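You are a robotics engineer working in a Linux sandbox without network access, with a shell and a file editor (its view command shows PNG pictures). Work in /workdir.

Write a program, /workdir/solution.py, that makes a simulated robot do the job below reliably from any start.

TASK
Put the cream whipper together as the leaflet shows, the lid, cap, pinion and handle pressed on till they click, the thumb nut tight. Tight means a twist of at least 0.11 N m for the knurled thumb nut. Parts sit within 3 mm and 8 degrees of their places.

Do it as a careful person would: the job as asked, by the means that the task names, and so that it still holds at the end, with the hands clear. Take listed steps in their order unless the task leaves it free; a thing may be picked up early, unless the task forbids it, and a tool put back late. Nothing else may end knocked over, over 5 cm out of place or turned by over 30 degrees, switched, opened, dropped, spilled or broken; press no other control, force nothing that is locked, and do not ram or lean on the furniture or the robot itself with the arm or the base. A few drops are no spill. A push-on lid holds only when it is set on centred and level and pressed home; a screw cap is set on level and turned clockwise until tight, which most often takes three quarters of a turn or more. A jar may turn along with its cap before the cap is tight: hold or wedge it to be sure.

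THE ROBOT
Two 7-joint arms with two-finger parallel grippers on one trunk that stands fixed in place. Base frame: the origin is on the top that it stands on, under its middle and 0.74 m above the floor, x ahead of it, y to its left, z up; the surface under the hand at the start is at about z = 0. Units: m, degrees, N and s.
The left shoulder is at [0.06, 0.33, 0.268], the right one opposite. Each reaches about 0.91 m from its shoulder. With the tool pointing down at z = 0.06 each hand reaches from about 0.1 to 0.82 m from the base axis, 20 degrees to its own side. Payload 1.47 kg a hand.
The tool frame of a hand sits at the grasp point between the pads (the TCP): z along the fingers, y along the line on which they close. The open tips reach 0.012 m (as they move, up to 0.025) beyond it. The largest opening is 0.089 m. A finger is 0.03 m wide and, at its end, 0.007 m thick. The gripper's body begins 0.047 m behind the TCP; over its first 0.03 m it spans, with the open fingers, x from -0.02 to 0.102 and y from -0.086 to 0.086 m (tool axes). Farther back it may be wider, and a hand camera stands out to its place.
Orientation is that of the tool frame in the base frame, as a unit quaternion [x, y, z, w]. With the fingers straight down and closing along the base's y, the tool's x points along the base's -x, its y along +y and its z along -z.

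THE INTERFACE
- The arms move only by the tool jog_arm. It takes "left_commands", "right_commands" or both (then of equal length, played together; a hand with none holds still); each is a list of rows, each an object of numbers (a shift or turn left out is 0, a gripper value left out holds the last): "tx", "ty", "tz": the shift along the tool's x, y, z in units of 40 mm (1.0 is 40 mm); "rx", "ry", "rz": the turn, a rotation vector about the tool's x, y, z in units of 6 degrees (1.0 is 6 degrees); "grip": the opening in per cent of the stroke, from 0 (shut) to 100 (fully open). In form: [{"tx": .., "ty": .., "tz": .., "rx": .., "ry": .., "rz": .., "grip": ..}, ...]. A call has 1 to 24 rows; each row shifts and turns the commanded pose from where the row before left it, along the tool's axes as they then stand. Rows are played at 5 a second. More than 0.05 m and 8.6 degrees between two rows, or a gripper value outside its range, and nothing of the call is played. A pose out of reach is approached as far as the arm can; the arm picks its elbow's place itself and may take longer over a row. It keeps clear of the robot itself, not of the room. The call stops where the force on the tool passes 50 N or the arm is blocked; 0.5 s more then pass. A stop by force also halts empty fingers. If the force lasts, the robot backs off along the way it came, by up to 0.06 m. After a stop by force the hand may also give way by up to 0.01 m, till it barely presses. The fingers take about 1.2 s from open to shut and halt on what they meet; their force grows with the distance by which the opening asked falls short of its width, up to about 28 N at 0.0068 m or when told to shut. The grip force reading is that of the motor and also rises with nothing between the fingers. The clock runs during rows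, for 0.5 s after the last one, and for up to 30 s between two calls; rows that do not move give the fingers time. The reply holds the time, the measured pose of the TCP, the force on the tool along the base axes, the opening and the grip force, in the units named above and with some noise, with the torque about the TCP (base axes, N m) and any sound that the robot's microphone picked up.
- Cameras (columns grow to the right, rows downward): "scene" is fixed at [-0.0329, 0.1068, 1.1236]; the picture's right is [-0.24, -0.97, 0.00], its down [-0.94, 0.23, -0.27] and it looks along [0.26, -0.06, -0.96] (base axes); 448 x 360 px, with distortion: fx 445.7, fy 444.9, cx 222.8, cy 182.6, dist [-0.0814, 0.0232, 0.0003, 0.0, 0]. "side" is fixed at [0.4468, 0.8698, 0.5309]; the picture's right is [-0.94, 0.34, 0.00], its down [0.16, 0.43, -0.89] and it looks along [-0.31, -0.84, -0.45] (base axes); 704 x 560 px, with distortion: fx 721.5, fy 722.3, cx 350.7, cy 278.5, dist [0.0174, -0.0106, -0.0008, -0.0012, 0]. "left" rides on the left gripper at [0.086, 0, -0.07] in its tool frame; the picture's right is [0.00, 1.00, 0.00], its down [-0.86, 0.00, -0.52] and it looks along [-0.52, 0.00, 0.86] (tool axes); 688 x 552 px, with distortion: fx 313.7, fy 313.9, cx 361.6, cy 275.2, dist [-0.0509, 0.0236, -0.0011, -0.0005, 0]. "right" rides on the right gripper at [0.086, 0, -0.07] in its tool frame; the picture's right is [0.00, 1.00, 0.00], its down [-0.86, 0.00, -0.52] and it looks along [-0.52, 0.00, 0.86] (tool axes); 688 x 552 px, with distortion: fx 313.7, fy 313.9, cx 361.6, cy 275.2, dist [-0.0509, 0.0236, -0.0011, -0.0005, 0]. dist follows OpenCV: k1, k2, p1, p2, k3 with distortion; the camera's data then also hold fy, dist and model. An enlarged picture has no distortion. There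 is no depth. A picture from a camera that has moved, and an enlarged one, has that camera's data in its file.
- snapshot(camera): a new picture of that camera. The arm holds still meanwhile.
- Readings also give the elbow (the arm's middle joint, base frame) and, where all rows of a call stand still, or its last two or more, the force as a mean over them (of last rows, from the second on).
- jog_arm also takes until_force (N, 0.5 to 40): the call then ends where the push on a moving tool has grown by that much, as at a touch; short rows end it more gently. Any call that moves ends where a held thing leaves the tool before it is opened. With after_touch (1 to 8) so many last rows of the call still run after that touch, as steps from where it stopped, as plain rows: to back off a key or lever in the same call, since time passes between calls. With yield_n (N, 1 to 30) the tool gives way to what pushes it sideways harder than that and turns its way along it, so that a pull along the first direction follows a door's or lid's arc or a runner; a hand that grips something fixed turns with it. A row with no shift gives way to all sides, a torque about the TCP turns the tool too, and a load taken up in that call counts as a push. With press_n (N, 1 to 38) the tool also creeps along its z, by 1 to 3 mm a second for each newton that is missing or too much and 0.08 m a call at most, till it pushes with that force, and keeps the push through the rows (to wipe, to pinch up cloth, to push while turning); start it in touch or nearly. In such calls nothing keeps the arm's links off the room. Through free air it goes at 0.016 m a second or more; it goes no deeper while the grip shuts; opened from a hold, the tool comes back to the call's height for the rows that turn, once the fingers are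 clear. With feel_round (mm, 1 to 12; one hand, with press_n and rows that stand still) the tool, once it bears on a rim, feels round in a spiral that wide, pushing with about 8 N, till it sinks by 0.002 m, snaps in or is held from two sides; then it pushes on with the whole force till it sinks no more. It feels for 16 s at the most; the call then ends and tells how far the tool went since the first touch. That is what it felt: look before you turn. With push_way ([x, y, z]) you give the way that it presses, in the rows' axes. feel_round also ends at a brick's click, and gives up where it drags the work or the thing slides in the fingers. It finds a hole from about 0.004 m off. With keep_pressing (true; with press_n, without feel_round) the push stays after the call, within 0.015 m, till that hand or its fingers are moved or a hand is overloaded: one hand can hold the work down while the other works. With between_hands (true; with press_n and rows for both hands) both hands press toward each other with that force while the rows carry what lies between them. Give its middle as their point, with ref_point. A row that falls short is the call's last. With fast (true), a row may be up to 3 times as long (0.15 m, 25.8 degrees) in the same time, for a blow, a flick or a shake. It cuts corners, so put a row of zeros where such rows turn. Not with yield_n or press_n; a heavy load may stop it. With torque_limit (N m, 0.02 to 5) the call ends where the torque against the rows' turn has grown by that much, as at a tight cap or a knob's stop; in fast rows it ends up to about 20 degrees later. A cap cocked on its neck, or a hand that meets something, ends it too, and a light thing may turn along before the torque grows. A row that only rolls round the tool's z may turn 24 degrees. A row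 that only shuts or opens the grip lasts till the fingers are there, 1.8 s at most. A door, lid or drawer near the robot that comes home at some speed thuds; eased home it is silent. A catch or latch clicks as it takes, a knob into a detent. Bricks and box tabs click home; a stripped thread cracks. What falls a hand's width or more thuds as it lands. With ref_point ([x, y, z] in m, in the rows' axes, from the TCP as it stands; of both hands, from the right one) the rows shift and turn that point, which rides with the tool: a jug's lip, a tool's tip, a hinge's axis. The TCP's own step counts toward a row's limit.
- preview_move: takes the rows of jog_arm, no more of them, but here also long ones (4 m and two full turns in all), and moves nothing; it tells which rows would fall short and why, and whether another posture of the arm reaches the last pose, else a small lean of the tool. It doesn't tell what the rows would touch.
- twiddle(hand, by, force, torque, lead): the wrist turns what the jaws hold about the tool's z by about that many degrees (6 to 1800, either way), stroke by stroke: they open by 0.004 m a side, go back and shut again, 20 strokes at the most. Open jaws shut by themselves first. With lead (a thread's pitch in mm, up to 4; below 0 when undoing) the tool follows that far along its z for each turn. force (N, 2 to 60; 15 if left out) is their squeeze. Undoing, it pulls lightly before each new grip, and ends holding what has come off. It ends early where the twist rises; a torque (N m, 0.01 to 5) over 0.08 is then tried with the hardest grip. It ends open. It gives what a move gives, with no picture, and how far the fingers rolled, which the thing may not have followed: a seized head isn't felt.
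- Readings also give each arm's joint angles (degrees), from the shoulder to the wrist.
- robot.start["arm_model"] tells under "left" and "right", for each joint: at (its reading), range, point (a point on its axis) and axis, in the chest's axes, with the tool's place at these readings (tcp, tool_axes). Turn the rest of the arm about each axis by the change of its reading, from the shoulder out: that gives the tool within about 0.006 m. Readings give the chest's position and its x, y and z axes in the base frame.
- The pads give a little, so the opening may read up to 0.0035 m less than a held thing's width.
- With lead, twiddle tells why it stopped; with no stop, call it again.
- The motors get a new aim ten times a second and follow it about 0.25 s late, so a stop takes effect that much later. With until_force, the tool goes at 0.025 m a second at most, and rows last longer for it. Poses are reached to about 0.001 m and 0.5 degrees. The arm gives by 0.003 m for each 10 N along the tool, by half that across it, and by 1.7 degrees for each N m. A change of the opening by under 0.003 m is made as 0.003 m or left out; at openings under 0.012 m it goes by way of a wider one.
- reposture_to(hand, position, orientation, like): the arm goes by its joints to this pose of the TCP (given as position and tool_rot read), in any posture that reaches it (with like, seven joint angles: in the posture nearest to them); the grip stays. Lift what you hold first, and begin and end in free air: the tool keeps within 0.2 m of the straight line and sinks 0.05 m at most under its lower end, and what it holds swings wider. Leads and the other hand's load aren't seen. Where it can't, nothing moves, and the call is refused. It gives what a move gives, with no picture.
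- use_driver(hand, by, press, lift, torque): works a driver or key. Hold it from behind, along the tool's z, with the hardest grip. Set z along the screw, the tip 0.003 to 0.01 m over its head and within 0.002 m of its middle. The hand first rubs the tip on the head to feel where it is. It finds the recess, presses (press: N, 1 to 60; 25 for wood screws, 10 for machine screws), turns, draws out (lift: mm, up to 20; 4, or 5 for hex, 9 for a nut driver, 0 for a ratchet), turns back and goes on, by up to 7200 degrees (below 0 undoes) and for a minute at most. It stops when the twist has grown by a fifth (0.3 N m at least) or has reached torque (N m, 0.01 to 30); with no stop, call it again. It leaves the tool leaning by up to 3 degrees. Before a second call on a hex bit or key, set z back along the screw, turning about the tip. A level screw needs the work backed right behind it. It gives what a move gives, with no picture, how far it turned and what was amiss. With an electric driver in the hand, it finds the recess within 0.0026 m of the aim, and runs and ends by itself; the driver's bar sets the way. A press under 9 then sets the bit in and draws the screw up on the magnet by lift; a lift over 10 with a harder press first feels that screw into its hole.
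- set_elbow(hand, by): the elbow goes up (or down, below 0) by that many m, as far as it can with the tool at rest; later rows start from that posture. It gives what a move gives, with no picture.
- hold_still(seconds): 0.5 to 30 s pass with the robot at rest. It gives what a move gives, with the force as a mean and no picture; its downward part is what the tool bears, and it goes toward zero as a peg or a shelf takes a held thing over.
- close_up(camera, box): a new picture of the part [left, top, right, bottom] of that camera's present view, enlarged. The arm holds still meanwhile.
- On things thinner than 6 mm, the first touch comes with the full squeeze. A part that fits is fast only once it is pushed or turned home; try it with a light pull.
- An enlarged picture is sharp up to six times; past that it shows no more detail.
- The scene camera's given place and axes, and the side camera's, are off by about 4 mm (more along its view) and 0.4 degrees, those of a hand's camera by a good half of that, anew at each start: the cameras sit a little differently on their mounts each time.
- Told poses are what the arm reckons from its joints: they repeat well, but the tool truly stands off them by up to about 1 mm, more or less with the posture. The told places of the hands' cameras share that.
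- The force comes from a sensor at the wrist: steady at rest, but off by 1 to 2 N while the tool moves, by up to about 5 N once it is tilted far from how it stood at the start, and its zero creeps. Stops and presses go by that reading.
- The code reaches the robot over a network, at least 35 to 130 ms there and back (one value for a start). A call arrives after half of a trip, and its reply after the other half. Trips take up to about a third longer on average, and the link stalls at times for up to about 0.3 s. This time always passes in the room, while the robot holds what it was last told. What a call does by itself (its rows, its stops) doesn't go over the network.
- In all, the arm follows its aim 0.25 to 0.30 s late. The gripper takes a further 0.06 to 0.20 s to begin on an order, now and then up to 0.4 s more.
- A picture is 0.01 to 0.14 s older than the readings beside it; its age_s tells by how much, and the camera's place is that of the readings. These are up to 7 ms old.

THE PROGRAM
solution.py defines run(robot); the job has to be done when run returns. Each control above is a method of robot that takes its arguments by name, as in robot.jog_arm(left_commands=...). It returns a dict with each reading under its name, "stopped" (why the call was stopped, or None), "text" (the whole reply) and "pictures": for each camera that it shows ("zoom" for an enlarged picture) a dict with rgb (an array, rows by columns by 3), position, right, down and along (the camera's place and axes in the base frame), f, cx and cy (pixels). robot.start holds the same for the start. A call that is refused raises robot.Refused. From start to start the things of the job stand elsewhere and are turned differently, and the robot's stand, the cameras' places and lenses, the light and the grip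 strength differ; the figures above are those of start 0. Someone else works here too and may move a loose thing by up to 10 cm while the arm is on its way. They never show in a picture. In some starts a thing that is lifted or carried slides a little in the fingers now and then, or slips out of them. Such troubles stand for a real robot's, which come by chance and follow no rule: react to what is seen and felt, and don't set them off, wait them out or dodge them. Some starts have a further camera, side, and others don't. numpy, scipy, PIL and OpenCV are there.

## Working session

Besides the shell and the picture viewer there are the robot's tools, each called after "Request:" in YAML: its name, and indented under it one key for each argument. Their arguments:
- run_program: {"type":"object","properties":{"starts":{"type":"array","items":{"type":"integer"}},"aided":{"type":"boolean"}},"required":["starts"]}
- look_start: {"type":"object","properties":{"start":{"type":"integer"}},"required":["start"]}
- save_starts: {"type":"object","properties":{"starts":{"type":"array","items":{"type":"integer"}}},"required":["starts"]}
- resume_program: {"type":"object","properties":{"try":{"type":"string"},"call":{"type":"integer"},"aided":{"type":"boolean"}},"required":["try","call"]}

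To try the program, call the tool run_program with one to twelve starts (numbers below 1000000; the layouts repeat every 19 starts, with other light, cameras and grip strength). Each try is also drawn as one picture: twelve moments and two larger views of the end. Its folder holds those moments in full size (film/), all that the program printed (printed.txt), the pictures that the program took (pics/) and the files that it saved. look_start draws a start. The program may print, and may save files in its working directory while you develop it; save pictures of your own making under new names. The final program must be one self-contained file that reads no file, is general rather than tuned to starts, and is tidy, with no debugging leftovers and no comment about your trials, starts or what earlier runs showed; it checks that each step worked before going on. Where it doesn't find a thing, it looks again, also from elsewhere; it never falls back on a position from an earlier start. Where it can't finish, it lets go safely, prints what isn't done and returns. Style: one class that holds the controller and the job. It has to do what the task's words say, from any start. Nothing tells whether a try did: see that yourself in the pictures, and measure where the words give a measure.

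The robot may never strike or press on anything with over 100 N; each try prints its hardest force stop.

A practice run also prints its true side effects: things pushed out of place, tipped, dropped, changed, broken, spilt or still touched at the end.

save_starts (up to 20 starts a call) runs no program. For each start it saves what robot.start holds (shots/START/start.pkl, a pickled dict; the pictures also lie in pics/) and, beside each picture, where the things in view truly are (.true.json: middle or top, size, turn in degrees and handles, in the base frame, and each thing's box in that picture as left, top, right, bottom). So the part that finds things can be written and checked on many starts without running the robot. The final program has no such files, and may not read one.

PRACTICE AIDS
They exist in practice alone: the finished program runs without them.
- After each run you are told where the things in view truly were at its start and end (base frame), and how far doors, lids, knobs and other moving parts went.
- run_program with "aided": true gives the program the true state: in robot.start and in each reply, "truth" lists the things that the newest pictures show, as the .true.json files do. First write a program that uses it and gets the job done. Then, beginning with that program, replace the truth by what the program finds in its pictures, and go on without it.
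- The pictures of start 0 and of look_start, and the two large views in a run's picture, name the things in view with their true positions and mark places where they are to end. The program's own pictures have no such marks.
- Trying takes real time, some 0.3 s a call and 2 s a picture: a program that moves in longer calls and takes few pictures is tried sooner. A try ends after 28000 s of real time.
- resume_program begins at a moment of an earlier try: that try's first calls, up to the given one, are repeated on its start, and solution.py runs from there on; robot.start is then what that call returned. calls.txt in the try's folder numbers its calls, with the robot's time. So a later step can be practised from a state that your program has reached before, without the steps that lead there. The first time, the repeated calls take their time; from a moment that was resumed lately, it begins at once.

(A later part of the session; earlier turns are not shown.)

```bash
cd /workdir; cat src/g_grasp.py src/i_job.py
```

```text
    # ------------------------------------------------------------------ choosing grasps

    def width(self, name):
        return self.GRIPS[name][4] / 1000

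    def slide(self, name):
        return self.STEPS[name][2] / 1000

    def holds(self, name, T):
        """Ways for the pads to lie on a part that rests at T, the best first. Each has the part's pose
        in the tool frame (own), the turns about its axis that it allows, and a cost. A big part that is
        propped up is held as if it stood."""
        if name not in self.SMALL and self.lean(T) < 60:
            T = self.pose(T[:3, 3] * [1, 1, 0], self.yaw(T))
        x, y, low, high, width = np.array(self.GRIPS[name]) / 1000
        line = self.put(T, np.linspace([x, y, low], [x, y, high], 20))
        lying = 30 < self.lean(T) < 150
        if lying:
            facings = self.heading(T) + np.array([0, 180])
        else:
            facings = self.yaw(T) + np.array(self.FACINGS.get(name, (0,)))
        turns = (0,) if name in ('lid', 'wheel') else range(0, 360, 180 if lying else 20)
        grid = np.meshgrid(np.arange(-.016, .0161, .001), [0], np.arange(-.016, .0161, .0005))
        grid = np.stack(grid, -1).reshape(-1, 3)
        found = []
        for facing, tilt in itertools.product(facings, (0, 5, -5, 10, -10, 20, -20, 30, 40, 50, 55, 60)):
            R = self.tool_pose((0, 0, 0), facing, tilt)[:3, :3]
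            tips = line[0] + grid @ R.T
            on_pad = (line - tips[:, None]) @ R
            held = ((np.abs(on_pad[..., 0]) < .0145) & (on_pad[..., 2] < .0001)).mean(1)
            corners = tips[:, None] + np.outer([-.015, .015], R[:, 0])
            above_foot = ((corners - T[:3, 3]) @ T[:3, 2]).min(1)
            deep = np.clip(-on_pad[..., 2].mean(1), 0, .006) if lying else 0
            costs = (2 * (1 - held) + 25 * np.abs(on_pad[..., 0].mean(1)) + 10 * np.abs(grid[:, 2]) - 150 * deep
                     + abs(tilt) / 25)
            costs[(corners[..., 2].min(1) < .0018) | (held * (high - low) < .003)] = np.inf
            clear = above_foot > {'wheel': .0078, 'nut': .008, 'handle': .027, 'dasher': .07}.get(name, .0018)
            i = (costs + 2 * ~clear).argmin()
            if np.isfinite(costs[i]) and (clear[i] or name != 'wheel'):
                tool = self.tool_pose(tips[i], facing, tilt) @ self.pose((0, 0, -self.tip(width)))
                own = np.linalg.inv(tool) @ T
                found.append(dict(own=own, cost=costs[i], turns=turns))
        return sorted(found, key=lambda hold: hold['cost'])

    def takes(self, hand, name, T, hold):
        """Options to take a part that rests at T with that hold."""
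        options, opening = [], self.width(name) + .014
        top = self.put(T, self.skins[name])[:, 2].max()
        tips = [(x, y * (opening / 2 + .007), self.tip(opening)) for x in (-.015, .015) for y in (-1, 1)]
        for turn in hold['turns']:
            own = hold['own'] @ self.pose(yaw=-turn)
            tool = T @ np.linalg.inv(own)
            if self.put(tool, tips)[:, 2].min() > -.001:
                options.append(dict(hand=hand, tool=tool, own=own, opening=opening, cost=0,
                                    back=-tool[:3, 2] * np.clip(top - tool[2, 3] + .045, .05, .09)))
        return options

    def seat(self, name):
        parent, place, _ = self.STEPS[name]
        P = self.parts[parent]
        return self.pose(self.put(P, np.array(place) / 1000), self.yaw(P))

    def crank_cost(self, lid):
        """How much the crank, with the lid at that pose, would be in the way of the later steps."""
        crank, fixed = self.put(lid, [.073, 0, .06]), self.obstacles(self.parts)
        gaps = [(np.linalg.norm(fixed[:, :3] - crank, axis=1) - fixed[:, 3]).min()]
        gaps += [np.linalg.norm(self.parts[name][:2, 3] - crank[:2]) + .04
                 for name in self.parts.keys() & {'nut', 'handle'}]
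        return 25 * np.maximum(.2 - np.array(gaps), 0).sum()

    def seatings(self, hand, name, own, play=0):
        """Options to bring a part that lies so in the fingers, give or take some degrees of play,
        onto its seat. The ring stops short of it, where the inner finger meets the jar's rim."""
        short, hover = self.slide(name) * (name == 'ring'), {'dasher': .1, 'wheel': .085}.get(name, .05)
        if 180 - self.lean(own) + play > (9 if name in ('ring', 'nut') else 30):
            return []
        options = []
        for turn in (0,) if name == 'wheel' else range(0, 360, 20):
            goal = self.seat(name) @ self.pose(yaw=turn)
            cost = self.crank_cost(goal) if name == 'lid' else 0
            options.append(dict(hand=hand, tool=self.shifted(goal, (0, 0, short)) @ np.linalg.inv(own), turn=turn,
                                short=short, opening=self.width(name) + .008, cost=cost,
                                back=np.array([0, 0, self.slide(name) - short + hover])))
        return options

    def layings(self, hand, name, own, P, play=0):
        """Options to leave a part that lies so in the fingers resting at P."""
        lean, opening = self.lean(P), self.width(name) + .012
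        lying = 30 < lean < 150
        heading = self.heading(P) if lying else self.yaw(P)
        level = np.linalg.inv(own)[:3, 1]
        roll = np.degrees(np.arctan2(level[0], level[1]))
        slant, options = self.SLANTS.get(name, 0), []
        for off, turn in itertools.product(range(-slant, slant + 1, 7), (0, 180) if lying else range(0, 360, 30)):
            goal = self.pose(yaw=heading + turn * (not lying), pitch=lean + off) @ self.pose(yaw=roll + turn * lying)
            goal = self.shifted(goal, self.middle(name, P) - self.middle(name, goal))
            goal[2, 3] -= self.put(goal, self.skins[name])[:, 2].min()
            tool = goal @ np.linalg.inv(own)
            tips = self.put(tool, [(x, 0, self.tip(opening)) for x in (-.015, .015)])
            short = max(.001 - tips[:, 2].min(), 0)
            if short < .004 - .0003 * play and 180 - self.lean(tool) + play < 70:
                options.append(dict(hand=hand, tool=self.shifted(tool, (0, 0, short)), goal=goal, short=short, rest=P,
                                    opening=opening, back=np.array([0, 0, .04]), load=(name, own),
                                    cost=abs(off) / 7 + 500 * short + lean / 45))
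        return options

    def least_cost(self, options, balls):
        return next(self.ranked(options, balls), {'cost': np.inf})['cost']

    def route(self, name, T, P, balls, failures, enough=3):
        """The cheapest of the first few hands and holds found that take a part from T to rest at P
        or, without P, to its seat. Those that have failed twice are left out."""
        found = []
        for hold in self.holds(name, T):
            if len(found) >= enough or any(way['cost'] < hold['cost'] + 1.5 for way in found):
                break
            for hand in self.HANDS:
                if sum(hand == h and self.apart(hold['own'], bad)[1] < 15 for h, bad in failures) > 1:
                    continue
                own, cost = hold['own'], hold['cost']
                ends = self.seatings(hand, name, own, 5) if P is None else self.layings(hand, name, own, P, 5)
                for options in sorted([ends, self.takes(hand, name, T, hold)], key=len):
                    cost += self.least_cost(options, balls)
                    if np.isinf(cost):
                        break
                else:
                    found.append(dict(hand=hand, hold=hold, cost=cost))
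        return min(found, key=lambda way: way['cost'], default=None)

    @staticmethod
    def room(places, balls):
        """How far places on the table are from anything that stands on it or hangs low over it."""
        balls = balls[balls[:, 2] < .2]
        balls = np.vstack([balls[balls[:, 3] > 0], balls[balls[:, 3] == 0][::5]])
        return (np.linalg.norm(places[:, None, :2] - balls[:, :2], axis=-1) - balls[:, 3]).min(1)

    def free_places(self, balls):
        """A few places in the middle of the table with the most room round them."""
        places = self.cells[::10, ::10].reshape(-1, 3)
        places = places[(np.abs(places[:, 0] - .32) < .15) & (np.abs(places[:, 1]) < .42)]
        score, found = np.minimum(self.room(places, balls), .16) - .12 * np.abs(places[:, 1]), []
        for _ in range(4):
            found.append(places[score.argmax()])
            score[np.linalg.norm(places - found[-1], axis=1) < .1] = -1
        return found

    def can_take(self, name, T, balls):
        return any(np.isfinite(self.least_cost(self.takes(hand, name, T, hold), balls))
                   for hold in self.holds(name, T) for hand in self.HANDS)

    def plan(self, name, failures):
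        """How to take a part, and where to lay it down first if it can't go straight to its seat."""
        T, balls = self.settled(name, self.parts[name]), self.obstacles([name])
        if not self.can_take(name, T, balls):
            return None, None
        direct = self.route(name, T, None, balls, failures)
        if direct:
            return direct, None
        lean, side = self.lean(T), max(self.RESTS.get(name, (0,)), key=lambda a: 30 < a < 150)
        for rest in [side] if lean > 150 else [0] if lean < 30 else [0, side]:
            for place in self.free_places(balls):
                for yaw in (180, 135, -135, 90, -90, 45, -45, 0) if rest else (0,):
                    P = self.pose(place, yaw) @ self.resting(name, (0, 0, 0), rest)
                    way = (self.route(name, P, self.pose(place) if rest else None, balls, failures, 1)
                           and self.route(name, T, P, balls, failures))
                    if way:
                        return way, P
        return self.plan(name, failures[2:]) if len(failures) > 1 else (None, None)

    # ------------------------------------------------------------------ the job

    def look_at(self, place, yaw, height=.34):
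        """Points a hand's camera down at a place; gives that hand, or None if none gets there."""
        options = []
        for hand, off in itertools.product(self.held[:1] if self.held else self.HANDS, range(-45, 46, 15)):
            T = self.pose((*place[:2], 0), yaw + off) @ self.tool_pose((-.08, 0, height), 0, 28)
            options.append(dict(hand=hand, tool=T, opening=self.STROKE, back=np.zeros(3),
                                cost=abs(off) / 30 + (hand != self.active)))
        return (self.approach(options) or {}).get('hand')

    def survey(self):
        """Finds the leaflet, the parts and what else stands on the table."""
        pics = [self.prepared(camera, pic) for camera, pic in self.robot.start['pictures'].items()]
        self.find_leaflet(pics)
        for i, (*place, yaw) in enumerate(self.VIEWS):
            if i > 3 and all(name in self.parts for name in ('jar', *self.STEPS)):
                break
            hand = self.look_at(place, yaw)
            if hand:
                pics.append(self.snapshot(hand))
                if not self.leaflets:
                    self.find_leaflet(pics)
                self.scan(hand, pics[-1])
        if 'jar' not in self.parts:
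            raise self.Setback('the jar is not found')
        self.built = ['jar']

    def find(self, name):
        """Looks for a loose part, round the place where it was last and then all over the table."""
        last = self.parts.pop(name, None)
        self.scores.pop(name, None)
        close = [] if last is None else [(*last[:2, 3], yaw, last[:3, 3]) for yaw in (0, 120, -120)]
        wide = [(*view, None) for view in self.VIEWS]
        for *place, yaw, near in close[:1] + wide[:4] + close[1:] + wide[4:]:
            hand = self.look_at(place, yaw)
            if hand:
                self.scan(hand, self.snapshot(hand), near)
            if name in self.parts:
                return
        raise self.Setback(f'the {name} is not found')

    def find_on_pin(self, name):
        """Looks whether a part that was lost over its seat has stayed there."""
        self.placed, last = None, self.parts.get(name)
        if last is None or self.STEPS[name][0] not in self.built:
            return False
        place = self.seat(name)[:3, 3]
        if np.hypot(*(last[:2, 3] - place[:2])) < .02 and self.look_at(place, 0, .28):
            self.parts[name], self.placed = self.pose(place, self.yaw(last)), name
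            if np.isinf(self.height_on_pin(name)):
                self.placed = None
        return bool(self.placed)

    def find_whipper(self):
        """Looks for the jar, with all that is on it, round the place where it was."""
        for yaw in (0, 120, -120, 60, 180, -60):
            hand = self.look_at(self.parts['jar'][:3, 3], yaw, .38)
            if hand and self.measure_whipper(hand, .11) and self.measure_whipper(hand):
                return
        raise self.Setback('the jar is not found', 'jar')

    def put_aside(self):
        """Lays the carried part on a free spot of the table."""
        name = self.held[1]
        if not self.lay_down([self.pose(place, yaw) @ self.resting(name, (0, 0, 0), lean)
                              for place in self.free_places(self.obstacles()) for lean in self.RESTS.get(name, (0,))
                              for yaw in (range(0, 360, 45) if 30 < lean < 150 else (0,))]):
            self.set_down_blind()

    def set_down_blind(self):
        """Lowers the carried part over a free spot, as it is held, till it touches, and lets go."""
        hand = self.held[0]
        way = self.free_places(self.obstacles())[0] - self.aims[hand][:3, 3]
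        self.rise(hand, max(self.travel_height() + way[2], 0))
        self.move(hand, self.shifted(self.aims[hand], way * [1, 1, 0]))
        self.move(hand, self.shifted(self.aims[hand], (0, 0, -self.aims[hand][2, 3])), step=.005, until_force=4)
        self.let_go()

    def recover(self, setback):
        """Gets the hand clear after a setback, and finds what was lost."""
        hand, lost = self.active, getattr(setback, 'lost', None)
        if hand and self.tool(hand)[2, 3] < self.travel_height():
            if not self.held and self.state[hand + '_finger_force'] > 3:
                self.grip(hand, min(self.opening(hand) + .012, self.STROKE))
            self.withdraw(hand)
        if lost == 'jar':
            self.find_whipper()
        elif self.held and lost:
            self.put_aside()
        elif lost and not self.find_on_pin(lost):
            self.find(lost)

    def persist(self, step, *arguments):
        """Does a step, again and again if need be, setting things right after each setback."""
        setback = None
        for _ in range(self.TRIES):
            try:
                if setback:
                    self.recover(setback)
                return step(*arguments)
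            except (self.Setback, self.robot.Refused) as caught:
                setback = caught
                print(f'Setback: {setback}.')
        raise setback

    def set_on(self, name):
        """Takes a part from wherever it is to its pin or neck, and leaves it there."""
        if not self.held:
            self.find_leaflet([self.snapshot('scene')])
            if name not in self.parts:
                self.find(name)
            self.fetch(name)
        hand, self.fast = self.active, False
        goal = self.slide_on()
        if name == 'nut':
            self.held = None
            self.parts[name], self.placed = goal, name
            self.screw_down(hand)
        else:
            self.let_go()
            self.parts[name], self.placed = goal, name

    def mount(self, name):
        """Does one step of the leaflet and checks it."""
        if self.placed != name:
            self.set_on(name)
        to_fasten = name in (*self.CLICKS, 'nut')
        for again in range(3):
            if to_fasten and not self.fast or again and not to_fasten:
                self.tighten() if name == 'nut' else self.press_home(name)
            elif again:
                self.look_at(self.parts[name][:3, 3], 120 * again, .26)
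            seated = self.height_on_pin(name) < (.005 if self.fast else .0025)
            if seated and (self.fast or not to_fasten):
                if name in ('wheel', 'handle'):
                    self.set_crank()
                self.built.append(name)
                self.placed, self.fast = None, False
                self.failures, self.nudges, self.misses, self.cramped = [], [], 0, 0
                return
        if seated:
            raise self.Setback(f'the {name} is not fast')
        raise self.Setback(f'the {name} is not in its place', name)

    def assemble(self):
        """The whole job; prints what is left undone."""
        try:
            self.persist(self.survey)
            for hand in (self.active, self.other(self.active)):
                self.persist(self.calibrate, hand)
            for name in self.STEPS:
                self.dump(name)  # DEV
                self.persist(self.mount, name)
        except Exception as trouble:
            print(f'Giving up: {trouble}.')
        for way_to_let_go in (self.put_aside, self.set_down_blind):
                if self.held:
                    way_to_let_go()
            self.park(self.active or 'left')
        undone = [name for name in self.STEPS if name not in self.built]
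        print(f'Not done: {", ".join(undone)}.' if undone else 'The whipper is put together.')
```

```bash
cd /workdir; cat src/h_handle.py
```

```text
    # ------------------------------------------------------------------ handling the parts

    def failure(self, what, lost=None, times=1):
        """A setback that counts against the present grasp."""
        self.failures += [self.grasp] * times
        return self.Setback(what, lost)

    def pick(self, name, way):
        """Takes a part off the table and lifts it a little."""
        hand, balls = way['hand'], self.obstacles([name])
        self.grasp = hand, way['hold']['own']
        o = self.approach(self.takes(hand, name, self.parts[name], way['hold']), balls)
        if not o:
            raise self.failure(f'the {hand} hand does not get to the {name}', times=2)
        if not self.measure(hand, name):
            self.unclear += 1
            raise self.failure(f'the {name} is not where it was', name)
        self.unclear = 0
        T = self.parts[name] @ np.linalg.inv(o['own'])
        if abs(self.lean(T) - self.lean(o['tool'])) > 15 or self.hand_gap(T, o['opening'], balls) < 0:
            raise self.failure(f'the {name} needs another grasp')
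        self.move(hand, self.shifted(T, o['back'] * .7))
        if not self.move(hand, T, step=.004, until_force=6) and self.apart(self.tool(hand), T)[0] > .002:
            self.tell(hand, 'met')  # DEV
            raise self.failure(f'the fingers do not get round the {name}', name)
        off = np.linalg.inv(self.tool(hand)) @ T
        self.grip(hand, 0)
        self.tell(hand, f'gripped {name} off {off[:3, 3] * 1000} tilt {180 - self.lean(T):.0f}')  # DEV
        if not -.004 < self.opening(hand) - self.width(name) < .002:
            raise self.failure(f'the fingers missed the {name}', name)
        del self.parts[name]
        self.held = hand, name, self.shifted(o['own'], off[:3, 3] * [1, 0, 1])
        self.move(hand, self.shifted(self.aims[hand], (0, 0, .006)), step=.004)
        self.move(hand, self.shifted(T, o['back'] * .6 + [0, 0, .01]), step=.01)
        self.check_load()

    def check_load(self):
        if not self.measure_load():
            raise self.failure(f'the {self.held[1]} lies badly in the fingers', self.held[1])

    def rise(self, hand, by, step=.035):
        self.move(hand, self.shifted(self.aims[hand], (0, 0, by)), step)

    def withdraw(self, hand):
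        """Takes a hand up and off whatever it touches."""
        self.rise(hand, .02, .006)
        self.aims[hand] = self.tool(hand)
        self.rise(hand, .04)

    def let_go(self):
        hand, name, _ = self.held
        self.parts[name], self.held = self.where(name), None
        self.grip(hand, self.width(name) + .009)
        self.withdraw(hand)

    def lower(self, hand, T, force):
        """Comes down to a little under T, or till it bears; gives the height above T."""
        self.move(hand, self.shifted(T, (0, 0, -.002)), step=.0025, until_force=force)
        return self.tool(hand)[2, 3] - T[2, 3]

    def push(self, hand, force, rows=7, way=(0, 0, -1), **options):
        """Presses down with a force; gives how far the tool sank."""
        before = self.tool(hand)
        self.jog(hand, [{}] * rows, press_n=force, push_way=(way @ before[:3, :3]).tolist(), **options)
        self.aims[hand] = self.tool(hand)
        return before[2, 3] - self.tool(hand)[2, 3]

    def lay_down(self, poses):
        """Leaves the carried part resting at about one of the poses; tells whether the hand got there."""
        hand, name, own = self.held
        o = self.approach([o for P in poses for o in self.layings(hand, name, own, P)])
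        if not o:
            return False
        gap = .01 if self.measure_load() else .035
        T = self.shifted(o['goal'], (0, 0, o['short'])) @ np.linalg.inv(self.held[2])
        self.move(hand, self.shifted(T, (0, 0, gap)), step=.01)
        self.lower(hand, T, 3)
        self.tell(hand, f'laid {name} short {o["short"]:.4f} lean {self.lean(o["goal"]):.0f} tilt {180 - self.lean(T):.0f}')  # DEV
        self.let_go()
        P = o['rest']
        self.parts[name] = P if self.lean(P) > 30 else self.pose(P[:3, 3], self.yaw(o['goal']))
        return True

    def push_cost(self, name, ahead):
        """How bad it would be to push a loose part that way. It may shove other loose parts, at a
        cost, but nothing else."""
        T, balls = self.parts[name], self.obstacles([name])
        fixed = self.obstacles(self.parts.keys() - {*self.built, self.placed})
        points = self.put(T, self.skins[name])
        middle, points = points.mean(0) * [1, 1, 0], points[::len(points) // 80 + 1]
        on_any, on_fixed = (np.array([(self.room(points + k * ahead, some) < .008).mean() for k in (0, .02, .04, .07)])
                            for some in (balls, fixed))
        if on_fixed.max() > on_fixed[0]:
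            return np.inf
        return (15 * (on_any.max() - on_any[0] + on_any[-1]) + 1.5 * sum(ahead @ way > .85 for way in self.nudges)
                - 40 * min(self.room((middle + .07 * ahead)[None], balls)[0], .12)
                - 15 * ahead @ (self.roomier(self.pose(middle))[:3, 3] - middle)
                - 4 * self.can_take(name, self.shifted(T, .06 * ahead), balls))

    def nudge(self, name):
        """Pushes a loose part with the shut fingers toward a place where it can be taken: at its foot
        or, if something is in the way there, higher up."""
        points, balls = self.put(self.parts[name], self.skins[name]), self.obstacles([name])
        floors = [z for z in (.004, .018, .045, .07) if z < max(points[:, 2].max() - .01, .005)]
        stances = [*itertools.product((90, -90), (0, -20, 25, 45), [.014]), (0, 0, .022), (180, 0, .022),
                   (0, -20, .028), (180, 25, .03)]
        options = []
        for bearing in range(7 * self.cramped % 20, 360, 20):
            axes = self.pose(yaw=bearing)[:3, :3]
            cost = self.push_cost(name, axes[:, 0])
            for floor, shift in itertools.product(floors, (0, .008, -.008)) if cost < np.inf else ():
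                upper = points[points[:, 2] > floor] @ axes
                line = upper[:, 1].mean() + shift
                rear = upper[np.abs(upper[:, 1] - line) < .02, 0].min(initial=upper[:, 0].mean())
                for side, tilt, gap in stances:
                    tip = axes @ [rear - gap, line, floor + .0155 * np.sin(np.radians(abs(tilt)))]
                    tool = self.tool_pose(tip, bearing + side, tilt) @ self.pose((0, 0, -self.tip(0)))
                    if all(self.hand_gap(self.shifted(tool, k * axes[:, 0]), 0, balls) > .001 for k in (.04, .07)):
                        options += [dict(hand=hand, tool=tool, opening=0, back=np.array([0, 0, .05]), ahead=axes[:, 0],
                                         cost=cost + abs(tilt) / 40 + 50 * abs(shift) + 100 * floor)
                                    for hand in self.HANDS]
        o = self.approach(options)
        if o:
            self.nudges.append(o['ahead'])
            print('  nudge', o['hand'], o['ahead'], o['tool'][:3, 3] * 1000, round(180 - self.lean(o['tool'])), round(o['cost'], 1))  # DEV
            if self.move(o['hand'], o['tool'], step=.004, until_force=4):
                self.move(o['hand'], self.shifted(o['tool'], .07 * o['ahead']), step=.004, until_force=4)

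    def fetch(self, name):
        """Gets a part into a hand so that it can go to its seat, laying it down on the way if need be."""
        if self.unclear > 2:
            self.unclear = 1
            self.nudge(name)
            raise self.Setback(f'the {name} does not rest properly', name)
        for _ in range(4):
            way, P = self.plan(name, self.failures)
            if not way:
                self.cramped += 1
                if self.cramped > 1:
                    self.nudge(name)
                raise self.Setback(f'there is no room to take the {name}', name)
            self.pick(name, way)
            if P is None:
                return
            if not self.lay_down([P]):
                raise self.failure(f'the {way["hand"]} hand does not get to a place for the {name}', name)
        raise self.Setback(f'the {name} does not get into a useful grasp')

    # ------------------------------------------------------------------ putting a part in its place

    def line_up(self):
        """Brings the carried part just over its pin; gives the pose that it will have on its seat."""
        hand, name, _ = self.held
        for _ in range(3):
            o = self.approach(self.seatings(hand, name, self.held[2]))
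            if not o:
                as_planned = abs(self.held[2][2, 3] - self.grasp[1][2, 3]) < .003
                raise self.failure(f'the {hand} hand does not get the {name} to its place', name, 1 + as_planned)
            self.check_load()
            self.check_whipper(hand)

            def over(gap):
                goal = self.seat(name) @ self.pose(yaw=o['turn'])
                return self.shifted(goal, (0, 0, self.slide(name) + gap)) @ np.linalg.inv(self.held[2])

            way, angle = self.apart(over(o['short'] - self.slide(name)), o['tool'])
            if way < .008 and angle < 7 and self.move(hand, over(.014), step=.005, until_force=6):
                self.check_load()
                if name != 'wheel':
                    self.measure_pin(hand, name)
                self.move(hand, over(.0035), step=.004)
                self.miss(name, self.seat(name), 'lined up')  # DEV
                return self.seat(name) @ self.pose(yaw=o['turn'])
        raise self.failure(f'the {name} does not come into line with its place', name)

    def slide_on(self):
        """Sets the carried part on its pin or neck, as far as it goes under a light push."""
        hand, name, _ = self.held
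        goal = self.line_up()
        T = self.shifted(goal, (0, 0, self.THREAD * (name == 'nut'))) @ np.linalg.inv(self.held[2])
        left, feel = self.lower(hand, T, 5), self.misses > 0
        self.miss(name, goal, 'touch')  # DEV
        if name == 'ring':
            return goal
        for _ in range(8):
            if left < .0025:
                break
            sunk = self.push(hand, 7, 10, yield_n=1.5)
            self.miss(name, goal, 'pushed')  # DEV
            if sunk < .0005 and left > .004 and feel:
                sunk, feel = self.push(hand, 9, feel_round=2.5), False
                self.miss(name, goal, 'felt')  # DEV
            left = self.tool(hand)[2, 3] - T[2, 3]
            if sunk < .0005:
                break
        if left > .004:
            self.misses += 1
            raise self.Setback(f'the {name} does not go on', name if self.misses % 3 == 0 else None)
        return goal

    def press(self, name, top, yaws, opening):
        """Presses the fingertips on a place: lightly or, on a part that is to click, ever harder."""
        above = self.slide(name) + .004
        o = self.approach([dict(hand=hand, tool=self.tool_pose(top + [0, 0, self.tip(opening) + .003], yaw),
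                                opening=opening, back=np.array([0, 0, above + .015]), cost=2 * (hand != self.active))
                           for hand in self.HANDS for yaw in yaws], self.obstacles([name]))
        if not o:
            return
        hand, T = o['hand'], self.shifted(o['tool'], (0, 0, -.003))
        self.move(hand, self.shifted(T, (0, 0, above)), step=.01)
        self.lower(hand, T, 3)
        for force in (8, 14, 20, 26, 32, 38) if name in self.CLICKS else (8, 12):
            if not self.fast and self.tool(hand)[2, 3] > T[2, 3] - .004:
                self.push(hand, force, yield_n=2)
                self.tell(hand, f'pressed {force} left {(self.tool(hand)[2, 3] - T[2, 3]) * 1000:.1f} side {(self.tool(hand) - T)[:2, 3] * 1000}')  # DEV
        self.withdraw(hand)

    def press_home(self, name):
        """Presses a part onto its seat: the ring all round, the others at their middle."""
        seat = self.seat(name)
        if name == 'ring':
            for bearing in (0, 120, 240):
                self.press(name, self.put(self.pose(seat[:3, 3], bearing), [.057, 0, self.height(name)]),
                           (bearing - 90, bearing + 90), 0)
        else:
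            level, opening = np.array(self.SHOULDERS[name]) / 1000 if name in self.SHOULDERS else (self.height(name), 0)
            self.press(name, self.put(seat, [0, 0, level]), range(0, 360, 20), opening)

    def on_nut(self, yaw):
        """The tool's pose with the pads beside the nut's knurl and their tips clear of the crank pin."""
        return self.tool_pose(self.put(self.seat('nut'), [0, 0, .0098 + self.tip(self.width('nut'))]), yaw)

    def screw_down(self, hand):
        """Runs the nut, which lies between the fingers, down its stud till it is tight. Every few
        strokes the tool is set back on the stud's axis."""
        for _ in range(10):
            reply = self.call('twiddle', hand=hand, by=500, lead=self.PITCH, torque=self.TWIST, force=20)
            self.aims[hand] = self.tool(hand)
            self.tell(hand, f'twiddled {(self.tool(hand)[:3, 3] - self.seat("nut")[:3, 3]) * 1000} tilt {180 - self.lean(self.tool(hand)):.1f}')  # DEV
            if reply['stopped']:
                break
            self.measure_whipper(hand)
            self.move(hand, self.on_nut(self.yaw(self.tool(hand)) + 180), step=.003)
        self.fast = 'twist' in (reply['stopped'] or '')
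        self.withdraw(hand)

    def tighten(self):
        """Goes back to the nut on its stud and screws it down."""
        o = self.approach([dict(hand=hand, tool=self.on_nut(yaw), opening=self.width('nut') + .014,
                                back=np.array([0, 0, .05]), cost=0)
                           for hand in self.HANDS for yaw in range(0, 360, 20)], self.obstacles(['nut']))
        if o and self.move(o['hand'], o['tool'], step=.004, until_force=6):
            self.screw_down(o['hand'])

    def check_whipper(self, hand):
        if not self.measure_whipper(hand):
            raise self.Setback('the jar is not where it was', 'jar')

    def set_crank(self):
        """Turns the wheel, by closing the fingers on its pin or handle, till that points outward."""
        level, width = (.038, .021) if len(self.crank()) > 1 else (.012, .007)
        for _ in range(7):
            off = self.yaw(np.linalg.inv(self.seat('wheel')) @ self.parts['wheel'])
            print('  crank off', off)  # DEV
            if abs(off) < 4:
                return
            goal = self.parts['wheel'] @ self.pose(yaw=-np.clip(off, -30, 30))
            place = self.put(goal, [.029, 0, level + self.tip(width)])
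            o = self.approach([dict(hand=hand, tool=self.tool_pose(place, self.yaw(goal) + side + turn),
                                    opening=width + .038, back=np.array([0, 0, .05]), cost=abs(turn) / 20)
                               for hand in self.HANDS for side in (0, 180) for turn in (0, 20, -20)])
            if not o:
                break
            if self.move(o['hand'], o['tool'], step=.004, until_force=4):
                self.grip(o['hand'], width)
                self.grip(o['hand'], width + .014)
            self.withdraw(o['hand'])
            self.check_whipper(o['hand'])
        print('The crank does not point outward.')

    def height_on_pin(self, name):
        """Measures the whipper and the part that was put on it. Gives how high that stands over its
        seat, without bound if it isn't upright on its pin."""
        hand = self.active
        self.check_whipper(hand)
        goal = self.parts[name]
        pic = self.close_up(hand, [(name, goal)], .012)
        searches = [(.003, (0,), (0, 1)), (.009, (0,), (0, 2))] + [(0, range(0, 90, 5), (0, 1))] * (name == 'dasher')
        T, share = self.fit(pic, [(name, goal)], [1, 1, 2, 2, 2, 5 * (name in self.PERIODS)], searches)
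        self.note('seated', pic, [(name, T)], share)  # DEV
        print('  seated off', (T - goal)[:3, 3] * 1000, 'yaw', self.yaw(np.linalg.inv(self.seat(name)) @ T))  # DEV
        off = (T - goal)[:3, 3]
        if share < .52 or np.hypot(*off[:2]) > .0027 or self.lean(T) > (7 if self.fast else 4):
            return np.inf
        if name == 'dasher':
            self.parts[name] = self.pose(goal[:3, 3], self.yaw(T))
        return abs(off[2])
```

```bash
cd /workdir; cat src/d_plan.py src/e_move.py
```

```text
    # ------------------------------------------------------------------ reach and clearance

    def skin(self, name):
        """Points spread over a part's surface, in its own frame."""
        points = []
        for x, y, profile in self.TURNED[name]:
            o = np.array(profile, float)
            for a, b in zip(o, o[1:]):
                for r, z in np.linspace(a, b, int(np.linalg.norm(b - a) / 6) + 2):
                    turn = np.linspace(0, 2 * np.pi, int(r * 1.1) + 4, endpoint=False)
                    points.append(np.c_[x + r * np.cos(turn), y + r * np.sin(turn), z + 0 * turn])
        for middle, half, _ in self.BLOCKS.get(name, ()):
            grid = np.meshgrid(*(np.linspace(-h, h, int(h / 3) + 2) for h in half))
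            points.append(np.stack(grid, -1).reshape(-1, 3) + middle)
        return np.unique(np.vstack(points).round(1), axis=0) / 1000

    @staticmethod
    def sheet(across, up):
        """Points of the leaflet in its own frame, from -1 to 1 across it and from 0 to 1 up it."""
        return np.c_[(up - .5) * .193, across * .21, up * .265]

    def obstacles(self, skip=()):
        """Balls (x, y, z, radius) over all that stands on the table, the robot's fixed parts too."""
        balls = [(x, y, .097, .018) for x in np.arange(-.1, .07, .02) for y in (-.015, .015)]
        balls += [(-.005 - .26 * z, 0, .11 + z, .026) for z in np.arange(0, .7, .025)]
        balls += [(0, 0, .02, .06)]
        for arm in self.arms.values():
            x, y = arm['point'][0, :2]
            balls += [(x, y, z, .05) for z in np.arange(.03, .22, .03)]
            balls += [(x + .057 * np.cos(a), y + .057 * np.sin(a), .004, .008) for a in np.arange(0, 6.3, .2)]
            balls += [(x - .075, y, .035, .035)]
        for T in () if 'leaflet' in skip else self.leaflets:
            across, up = (a.ravel() for a in np.meshgrid(np.linspace(-1, 1, 25), np.linspace(0, 1, 19)))
            balls += [(*point, .014) for point in self.put(T, self.sheet(across, up))]
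        points = [self.put(T, self.skins[name]) for name, T in self.parts.items() if name not in skip]
        return np.vstack([balls, *(np.c_[p, np.zeros(len(p))] for p in points)])

    def idle_arm(self, hand):
        """Balls over the room that the robot keeps free round a parked arm."""
        x, y = self.arms[hand]['point'][0, :2]
        return [(x, y, z, r) for z, r in ((.05, .08), (.15, .09), (.27, .135), (.38, .1), (.48, .09), (.57, .09))]

    def hand_gap(self, T, opening, balls):
        """The gripper's clearance at a pose; its body counts 6 mm bigger than it is."""
        middles, halves = self.hand_boxes(opening)
        padding = np.where(np.isin(np.arange(len(middles)), (5, 6, 7, 8)), 0, .006)
        floor = self.put(T, middles)[:, 2] - halves @ np.abs(T[2, :3]) - padding
        gap = (floor + (padding == 0) * .02).min()
        local = (balls[:, :3] - T[:3, 3]) @ T[:3, :3]
        near = self.box_gap(local, (.027, 0, -.122), (.085, .09, .148)) < balls[:, 3] + .025
        if near.any():
            gaps = self.box_gap(local[near, None], middles, halves) - padding - balls[near, 3:]
            gap = min(gap, gaps.min())
        return min(gap, .02)

    def load_gap(self, name, T, balls):
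        """The clearance of a carried part, taken as a cylinder."""
        local = (balls[:, :3] - T[:3, 3]) @ T[:3, :3]
        half = self.height(name) / 2
        d = np.c_[np.hypot(local[:, 0], local[:, 1]) - self.radius(name), np.abs(local[:, 2] - half) - half]
        return (np.linalg.norm(np.maximum(d, 0), axis=1) - balls[:, 3]).min()

    def chain(self, hand, q):
        """Joint places, joint axes and tool poses for rows of joint angles."""
        arm = self.arms[hand]
        R, t = np.tile(np.eye(3), (len(q), 1, 1)), np.zeros((len(q), 3))
        places, axes = [], []
        for point, axis, turn in zip(arm['point'], self.unit(arm['axis']), np.radians(q - arm['at']).T):
            places.append(R @ point + t)
            axes.append(R @ axis)
            R = R @ Rotation.from_rotvec(turn[:, None] * axis).as_matrix()
            t = places[-1] - R @ point
        T = np.tile(np.eye(4), (len(q), 1, 1))
        T[:, :3, :3], T[:, :3, 3] = R, t
        return np.stack(places, 1), np.stack(axes, 1), T @ arm['tool']

    def joint_room(self, hand, q):
        low, high = self.arms[hand]['range'].T
        return np.minimum(q - low, high - q)

    def solve(self, hand, q, targets, rounds, free=None):
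        """Joint angles near q that reach the targets, and which of them do. Unless the free joints
        are given, those near their limits are spared."""
        for _ in range(rounds):
            places, axes, T = self.chain(hand, q)
            turn = Rotation.from_matrix(targets[..., :3, :3] @ T[:, :3, :3].transpose(0, 2, 1)).as_rotvec()
            miss = np.c_[targets[..., :3, 3] - T[:, :3, 3], .2 * turn]
            ease = np.clip(self.joint_room(hand, q) / 25, .15, 1) if free is None else np.tile(free, (len(q), 1))
            J = np.concatenate([np.cross(axes, T[:, None, :3, 3] - places), .2 * axes], 2) * ease[..., None]
            step = J @ np.linalg.solve(J.transpose(0, 2, 1) @ J + 3e-5 * np.eye(6), miss[..., None])
            step = np.degrees(step[..., 0]) * ease
            q = q + step * np.minimum(1, 25 / (np.abs(step).max(1, keepdims=True) + 1e-9))
        return q, np.linalg.norm(miss, axis=1) < .001

    def arm_balls(self, hand, q):
        """Balls over the shoulder (0-2), upper arm (3-5), elbow (6-7), forearm (8-13) and wrist.
        The forearm bows out to one side at both of its ends."""
        places, axes, T = self.chain(hand, q)
        shoulder, top, elbow, wrist = (places[:, i] for i in (1, 2, 3, 5))
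        back = axes[:, 4] * np.sign(((elbow - wrist) * axes[:, 4]).sum(1, keepdims=True))
        sides = -self.arms[hand]['axis'][0, 2] * axes
        centres = ([shoulder + k * axes[:, 1] for k in (-.045, 0, .045)]
                   + [shoulder + k * (top - shoulder) for k in (.25, .5, .75)]
                   + [elbow + k * axes[:, 3] for k in (-.035, .035)]
                   + [wrist + .27 * back + .045 * sides[:, 3]]
                   + [wrist + k * back + out * sides[:, 5]
                      for k, out in ((.28, 0), (.21, 0), (.14, .008), (.08, .05), (.02, .055))]
                   + [wrist + k * axes[:, 5] for k in (-.025, .025)] + [T[:, :3, 3] - .22 * T[:, :3, 2]])
        return np.stack(centres, 1), np.array([.055] * 8 + [.045] * 9), T

    def arm_gap(self, hand, q, opening, balls):
        """For rows of joint angles: the clearance of the arm from itself and from the balls."""
        centres, radii, T = self.arm_balls(hand, q)
        apart = np.linalg.norm(centres[:, 11:, None] - centres[:, None, :5], axis=-1)
        gaps = [(apart - radii[11:, None] - radii[:5]).min((1, 2))]
        local = (centres[:, :12] - T[:, None, :3, 3]) @ T[:, :3, :3]
        gaps.append((self.box_gap(local[:, :, None], *self.hand_boxes(opening)) - radii[:12, None]).min((1, 2)))
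        moving = centres[:, 5:]
        gaps.append((moving[..., 2] - radii[5:] - .02).min(1))
        balls = balls[balls[:, 2] + balls[:, 3] > moving[..., 2].min() - .09]
        balls = np.vstack([balls[balls[:, 3] > 0], balls[balls[:, 3] == 0][::9] + [0, 0, 0, .015]])
        if len(balls):
            squares = (moving ** 2).sum(-1)[..., None] + (balls[:, :3] ** 2).sum(1) - 2 * moving @ balls[:, :3].T
            gaps.append((np.sqrt(np.abs(squares)) - radii[5:, None] - balls[:, 3]).min((1, 2)))
        return np.min(gaps, 0)

    def postures(self, hand, path, opening, balls):
        """The best joint angles at the path's first pose from which the arm can follow all of it,
        with their cost; None if there are none."""
        arm, end = self.arms[hand], path[-1]
        if np.linalg.norm(end[:3, 3] - .2 * end[:3, 2] - arm['point'][1]) > .85:
            return None
        sign = arm['axis'][0, 2]
        wrist = end[:3, 3] - .2 * end[:3, 2] - arm['point'][0]
        bearing = np.degrees(np.arctan2(wrist[1], wrist[0]))
        seeds = np.array([(bearing - .9 * swivel, -25, swivel, 130, roll, 70, 0)
                          for swivel in (0, 15, -15, 35, -35, 60, -60, 90, -90) for roll in (0, 80, -80)], float)
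        seeds[:, 0:5:2] *= sign
        R = self.chain(hand, seeds)[2][:, :3, :3].transpose(0, 2, 1) @ end[:3, :3]
        seeds[:, 6] = -sign * np.degrees(np.arctan2(R[:, 1, 0] - R[:, 0, 1], R[:, 0, 0] + R[:, 1, 1]))
        seeds[:, 6] *= -sign * np.sign(arm['axis'][6] @ arm['tool'][:3, 2])
        q, fine = self.solve(hand, seeds, end, 18, np.array([1, 1, 0, 1, 1, 1, 1]))
        q[:, 0::2] = (q[:, 0::2] + 180) % 360 - 180
        cost = np.abs(q[:, 2]) / 100 + np.abs(q[:, 4]) / 150
        room, gap = np.full(len(q), 25.0), np.full(len(q), .03)
        for T in path[::-1]:
            q, reached = self.solve(hand, q, T, 5)
            room = np.min([room, self.joint_room(hand, q).min(1), q[:, 3] - 25, q[:, 5] - 10], 0)
            fine &= reached & (room > 3)
            if not fine.any():
                return None
            q, cost, room, gap, fine = (a[fine] for a in (q, cost, room, gap, fine))
            gap = np.minimum(gap, self.arm_gap(hand, q, opening, balls))
            fine = gap > 0
        cost = np.where(fine, cost + (25 - room) / 25 + (.03 - gap) * 40, np.inf)
        return (q[cost.argmin()], cost.min()) if fine.any() else None

    def way_in(self, T, back):
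        """The poses from travelling height down to T, by way of a hovering one that is back from it."""
        rise = max(self.travel_height() - T[2, 3] - back[2], 0)
        return ([self.shifted(T, back + np.array([0, 0, k * rise])) for k in (1, .5)]
                + [self.shifted(T, k * np.array(back)) for k in (1, .6, .3, 0)])

    def travel_height(self):
        tallest = max([.13] + [T[2, 3] + self.height(name) for name, T in self.parts.items()])
        hang = .03
        if self.held:
            hang = max(hang, self.put(self.held[2], self.skins[self.held[1]])[:, 2].max())
        return tallest + hang + .05

    def ranked(self, options, balls):
        """Yields those options that are clear and in reach, the best first. An option is a dict
        with hand, tool, opening, back (from there to where it hovers) and cost."""
        waiting = [(o['cost'], i, 0, o) for i, o in enumerate(options)]
        heapq.heapify(waiting)
        around = {hand: np.vstack([balls, self.idle_arm(self.other(hand))]) for hand in self.HANDS}
        while waiting:
            cost, i, stage, o = heapq.heappop(waiting)
            balls = around[o['hand']]
            if stage == 0:
                o['path'] = self.way_in(o['tool'], o['back'])
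                gap = .02
                for T in o['path'][::-1]:
                    gap = min(gap, self.hand_gap(T, o['opening'], balls))
                    if 'load' in o:
                        gap = min(gap, self.load_gap(o['load'][0], T @ o['load'][1], balls))
                    if gap < .001:
                        break
                else:
                    heapq.heappush(waiting, (cost + max(.012 - gap, 0) * 120, i, 1, o))
            elif stage == 1:
                found = self.postures(o['hand'], o['path'], o['opening'], balls)
                if found:
                    o['joints'] = found[0]
                    heapq.heappush(waiting, (cost + found[1], i, 2, o))
            else:
                yield dict(o, cost=cost)

    def tool_pose(self, place, yaw, tilt=0.0):
        """The tool with its camera side toward yaw, leaning away from that side by tilt degrees."""
        return self.pose(place, yaw, -tilt) @ np.diag([1.0, -1, -1, 1])

    # ------------------------------------------------------------------ moving

    def call(self, control, **arguments):
        reply = getattr(self.robot, control)(**arguments)
        self.state.update(reply)
        self.fast |= any(sound in (reply.get('heard') or '') for sound in ('snap', 'click'))
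        if self.held and self.opening(self.held[0]) < self.width(self.held[1]) - .005:
            hand, name, _ = self.held
            self.parts[name], self.held, self.aims[hand] = self.where(name), None, self.tool(hand)
            raise self.Setback(f'the {name} has slipped out of the fingers', name)
        return reply

    def tool(self, hand):
        T = self.pose(self.state[hand + '_position'])
        T[:3, :3] = Rotation.from_quat(self.state[hand + '_tool_rot']).as_matrix()
        return T

    def opening(self, hand):
        return self.state[hand + '_grip_width']

    @staticmethod
    def apart(A, B):
        """The distance and the angle between two poses."""
        turn = Rotation.from_matrix(A[:3, :3].T @ B[:3, :3]).magnitude()
        return np.linalg.norm(A[:3, 3] - B[:3, 3]), np.degrees(turn)

    def rows(self, A, B, step, turn=8.0):
        """The rows of a straight move from A to B."""
        way, angle = self.apart(A, B)
        count = int(max(way / step, angle / turn)) + 1
        spin = Rotation.from_matrix(A[:3, :3].T @ B[:3, :3]).as_rotvec() / count
        shift = (B[:3, 3] - A[:3, 3]) @ A[:3, :3] / count
        return [dict(zip(('tx', 'ty', 'tz', 'rx', 'ry', 'rz'),
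                         np.r_[Rotation.from_rotvec(-i * spin).apply(shift) / .04, np.degrees(spin) / 6].tolist()))
                for i in range(count)]

    def jog(self, hand, rows, **options):
        for i in range(0, len(rows), 24):
            reply = self.call('jog_arm', **{hand + '_commands': rows[i:i + 24]}, **options)
            if reply['stopped']:
                break
        return reply

    def move(self, hand, T, step=.035, via=(), **options):
        """Goes to T in straight lines; tells whether it got there."""
        poses = [self.aims[hand], *via, T]
        reply = self.jog(hand, [row for A, B in zip(poses, poses[1:]) for row in self.rows(A, B, step)], **options)
        way, angle = self.apart(self.tool(hand), T)
        there = not reply['stopped'] and way < .004 and angle < 2
        self.aims[hand] = T if there else self.tool(hand)
        return there

    def grip(self, hand, opening):
        return self.jog(hand, [{'grip': float(np.clip(opening / self.STROKE * 100, 0, 100))}])

    def in_reach(self, hand, path):
        poses = [self.aims[hand], *path]
        rows = [self.rows(A, B, 9, 999)[0] for A, B in zip(poses, poses[1:])]
        return 'short' not in self.call('preview_move', **{hand + '_commands': rows})['text']

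    def carries(self, hand):
        return bool(self.held) and self.held[0] == hand

    def is_clear(self, hand, T, balls):
        """Whether a hand and its load have room to pass through a pose."""
        if self.carries(hand):
            name, P = self.held[1], T @ self.held[2]
            if self.load_gap(name, P, balls) < .015 or self.put(P, self.skins[name])[:, 2].min() < .032:
                return False
        return self.hand_gap(T, self.opening(hand), balls[balls[:, 3] < .018]) > .012

    def level_path(self, hand, T, long_way, bow):
        """Poses from where a hand is to T, at the lower of their heights. They turn the short or the
        long way round, and bow out from the straight line by a vector."""
        here = self.aims[hand]
        *_, z, w = Rotation.from_matrix(T[:3, :3] @ here[:3, :3].T).as_quat()
        turn = (2 * np.degrees(np.arctan2(z, w)) + 180) % 360 - 180
        turn -= 360 * np.sign(turn) * long_way
        tilt = Rotation.from_matrix((np.linalg.inv(here) @ self.pose(yaw=-turn) @ T)[:3, :3]).as_rotvec()
        way, angle = self.apart(here, T)
        count = min(max((way + 2 * np.linalg.norm(bow)) / .03, angle / 12, abs(turn) / 12), 18)
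        path = []
        for k in np.linspace(0, 1, int(count) + 2):
            place = (1 - k) * here[:2, 3] + k * T[:2, 3] + np.sin(k * np.pi) * bow
            P = self.pose((*place, min(here[2, 3], T[2, 3])), k * turn)
            P[:3, :3] = P[:3, :3] @ here[:3, :3] @ Rotation.from_rotvec(k * tilt).as_matrix()
            path.append(P)
        return path

    def path_cost(self, path, balls):
        """A path's length and turn; the stretches where the load is over other things count more."""
        _, name, own = self.held
        places = np.array([self.middle(name, P @ own) for P in path])
        over = np.clip((self.radius(name) + .025 - self.room(places, balls)) / .025, 0, 1)
        turn = sum(self.apart(A, B)[1] for A, B in zip(path, path[1:]))
        return np.linalg.norm(np.diff(places, axis=0), axis=1) @ (1 + 2 * (over[1:] + over[:-1])) + turn / 600

    def raised(self, hand, path, balls):
        """The path with each pose no higher than it has to be to clear everything."""
        levels = []
        for P in path:
            while not self.is_clear(hand, P, balls) and P[2, 3] < .5:
                P = self.shifted(P, (0, 0, .015))
            levels.append(P[2, 3])
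        levels = np.pad(levels, 1)
        return [self.shifted(P, (0, 0, levels[i:i + 3].max() - P[2, 3])) for i, P in enumerate(path)]

    def can_follow(self, hand, path, balls):
        """Whether the arm gets along a path from its present posture, clear of everything."""
        q = np.array([self.state[hand + '_joint angles']])
        for T in path:
            q, reached = self.solve(hand, q, T, 6)
            if (not reached[0] or self.joint_room(hand, q).min() < 2
                    or self.arm_gap(hand, q, self.opening(hand), balls)[0] < 0):
                return False
        return self.in_reach(hand, path)

    def carry(self, hand, T, end):
        """Takes a load to T low over the table and round what lies on it, if the arm can do that and
        then go on to end."""
        balls, loose = np.vstack([self.obstacles(), self.idle_arm(self.other(hand))]), self.obstacles(self.built)
        a, b = self.aims[hand][:2, 3], T[:2, 3]
        bows = [*np.outer((0, .06, -.06, .12, -.12), self.unit((b - a)[::-1] * [1, -1])),
                .08 * self.unit(np.array([.4, 0]) - (a + b) / 2)]
        paths = [self.level_path(hand, T, long_way, bow) for long_way in (False, True) for bow in bows]
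        costs = np.array([self.path_cost(path, loose) for path in paths])  # DEV
        for path in sorted(paths, key=lambda path: self.path_cost(path, loose)):
            chosen = self.path_cost(path, loose)  # DEV
            path = self.raised(hand, path, balls)
            if path[0][2, 3] < .45 and self.can_follow(hand, [*path, T, end], balls):
                print('  carry', self.held[1], np.abs(costs - chosen).argmin(), costs[:6], np.array([P[2, 3] for P in path]))  # DEV
                return self.move(hand, T, .02, path)
        return False

    def reposture(self, hand, T, joints):
        try:
            reply = self.call('reposture_to', hand=hand, position=T[:3, 3].tolist(), like=joints.tolist(),
                              orientation=Rotation.from_matrix(T[:3, :3]).as_quat().tolist())
        except self.robot.Refused:
            return False
        there = not reply['stopped'] and self.apart(self.tool(hand), T)[0] < .004
        self.aims[hand] = T if there else self.tool(hand)
        return there

    def swing(self, hand, T, joints):
        """Rises, goes by the joints to a posture over T (in three legs if the arc is wide), and
        comes down to T."""
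        balls, here = self.obstacles(), self.aims[hand]
        now = np.array([self.state[hand + '_joint angles']])
        for level in self.travel_height() + np.array([0, .05, .1, .16, .22]):
            over = [self.shifted(P, (0, 0, max(level - P[2, 3], 0))) for P in (here, T)]
            start, end = self.solve(hand, np.vstack([now, joints]), np.array(over), 8)[0]
            q = np.linspace(start, end, 3 * int(np.abs(end - start).max() / 15) + 4)
            arc = self.chain(hand, q)[2]
            if all(self.is_clear(hand, P, balls) for P in arc):
                break
        if over[0][2, 3] > here[2, 3] + .003:
            self.move(hand, over[0])
        places, arc[-1] = arc[:, :3, 3], over[1]
        off = np.linalg.norm(places[:, None] - np.linspace(places[0], places[-1], 30), axis=-1).min(1)
        wide = off.max() > .17 or places[:, 2].min() < min(places[[0, -1], 2]) - .04
        leg = len(q) // 3 if wide else len(q) - 1
        return (all(self.reposture(hand, P, angles) for P, angles in zip(arc[leg::leg], q[leg::leg]))
                and (over[1][2, 3] < T[2, 3] + .003 or self.move(hand, T)))

    def roomier(self, T):
        """The pose shifted away from the robot, toward the middle of the table."""
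        way = np.array([.33, .6 * T[1, 3], T[2, 3]]) - T[:3, 3]
        return self.shifted(T, self.unit(way) * min(np.linalg.norm(way), .14))

    def travel(self, hand, T, joints):
        """Goes to T; where an end of the way is too cramped for a swing, that bit is done straight."""
        if self.swing(hand, T, joints):
            return True
        self.move(hand, self.roomier(self.aims[hand]))
        return self.swing(hand, T, joints) or self.swing(hand, self.roomier(T), joints) and self.move(hand, T)

    def park(self, hand):
        """Takes an arm out to its own side."""
        joints = np.array([-75.0, -5, 0, 105, 0, 85, 0])
        T = self.chain(hand, joints[None])[2][0]
        if self.apart(self.tool(hand), T)[0] > .02 and not self.travel(hand, T, joints):
            raise self.Setback(f'the {hand} arm does not get out of the way')

    def approach(self, options, balls=None):
        """Takes a hand to the hovering pose of the best option that the arm can really follow."""
        balls = self.obstacles() if balls is None else balls
        tried = []
        for o in self.ranked(options, balls):
            hand = o['hand']
            alike = [other for other in tried if other['hand'] == hand]
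            if len(alike) > 5 or any(d < .02 and a < 25 for d, a in (self.apart(o['tool'], t['tool']) for t in alike)):
                continue
            tried.append(o)
            self.park(self.other(hand))
            self.active = hand
            if self.carries(hand) and self.carry(hand, o['path'][2], o['tool']):
                return o
            if self.travel(hand, o['path'][0], o['joints']) and self.in_reach(hand, o['path'][2::3]):
                if not self.carries(hand) and abs(self.opening(hand) - o['opening']) > .002:
                    self.grip(hand, o['opening'])
                if self.move(hand, o['path'][2]):
                    return o
        return None

    def other(self, hand):
        return self.HANDS[hand == 'left']

    # ------------------------------------------------------------------ pictures

    def camera_pose(self, pic):
        T = self.pose(pic['position'])
        T[:3, :3] = Rotation.from_matrix(np.c_[pic['right'], pic['down'], pic['along']]).as_matrix()
        return T

    def prepared(self, camera, pic):
        """The picture with its camera's corrected pose and, of a hand's camera, the tool's pose."""
        pic = dict(pic, eye=self.camera_pose(pic))
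        if camera in self.HANDS:
            pic.update(tool=pic['eye'] @ np.linalg.inv(self.mounts[camera]), opening=self.opening(camera),
                       eye=pic['eye'] @ self.corrections[camera])
        return pic

    def snapshot(self, camera):
        return self.prepared(camera, self.call('snapshot', camera=camera)['pictures'][camera])

    def close_up(self, hand, things, margin):
        """An enlarged picture of the given parts with a margin round them."""
        lens = dict(self.lenses[hand], eye=self.tool(hand) @ self.mounts[hand] @ self.corrections[hand])
        pixels, depth = self.project(lens, np.vstack([self.put(T, self.skins[name]) for name, T in things]))
        size = np.array(lens['rgb'].shape[1::-1])
        pad = (margin * lens['f'] / np.maximum(depth, .05))[:, None]
        low, high = np.clip((pixels - pad).min(0), 0, size), np.clip((pixels + pad).max(0), 0, size)
        finest = lens['f'] / max(depth.mean(), .05) / self.DETAIL
        half = size / 2 * np.clip(max(*((high - low) / size), finest), 1 / 5.5, .98)
        centre = np.clip((low + high) / 2, half, size - half)
        box = np.r_[centre - half, centre + half].round().astype(int).tolist()
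        return self.prepared(hand, self.call('close_up', camera=hand, box=box)['pictures']['zoom'])
```

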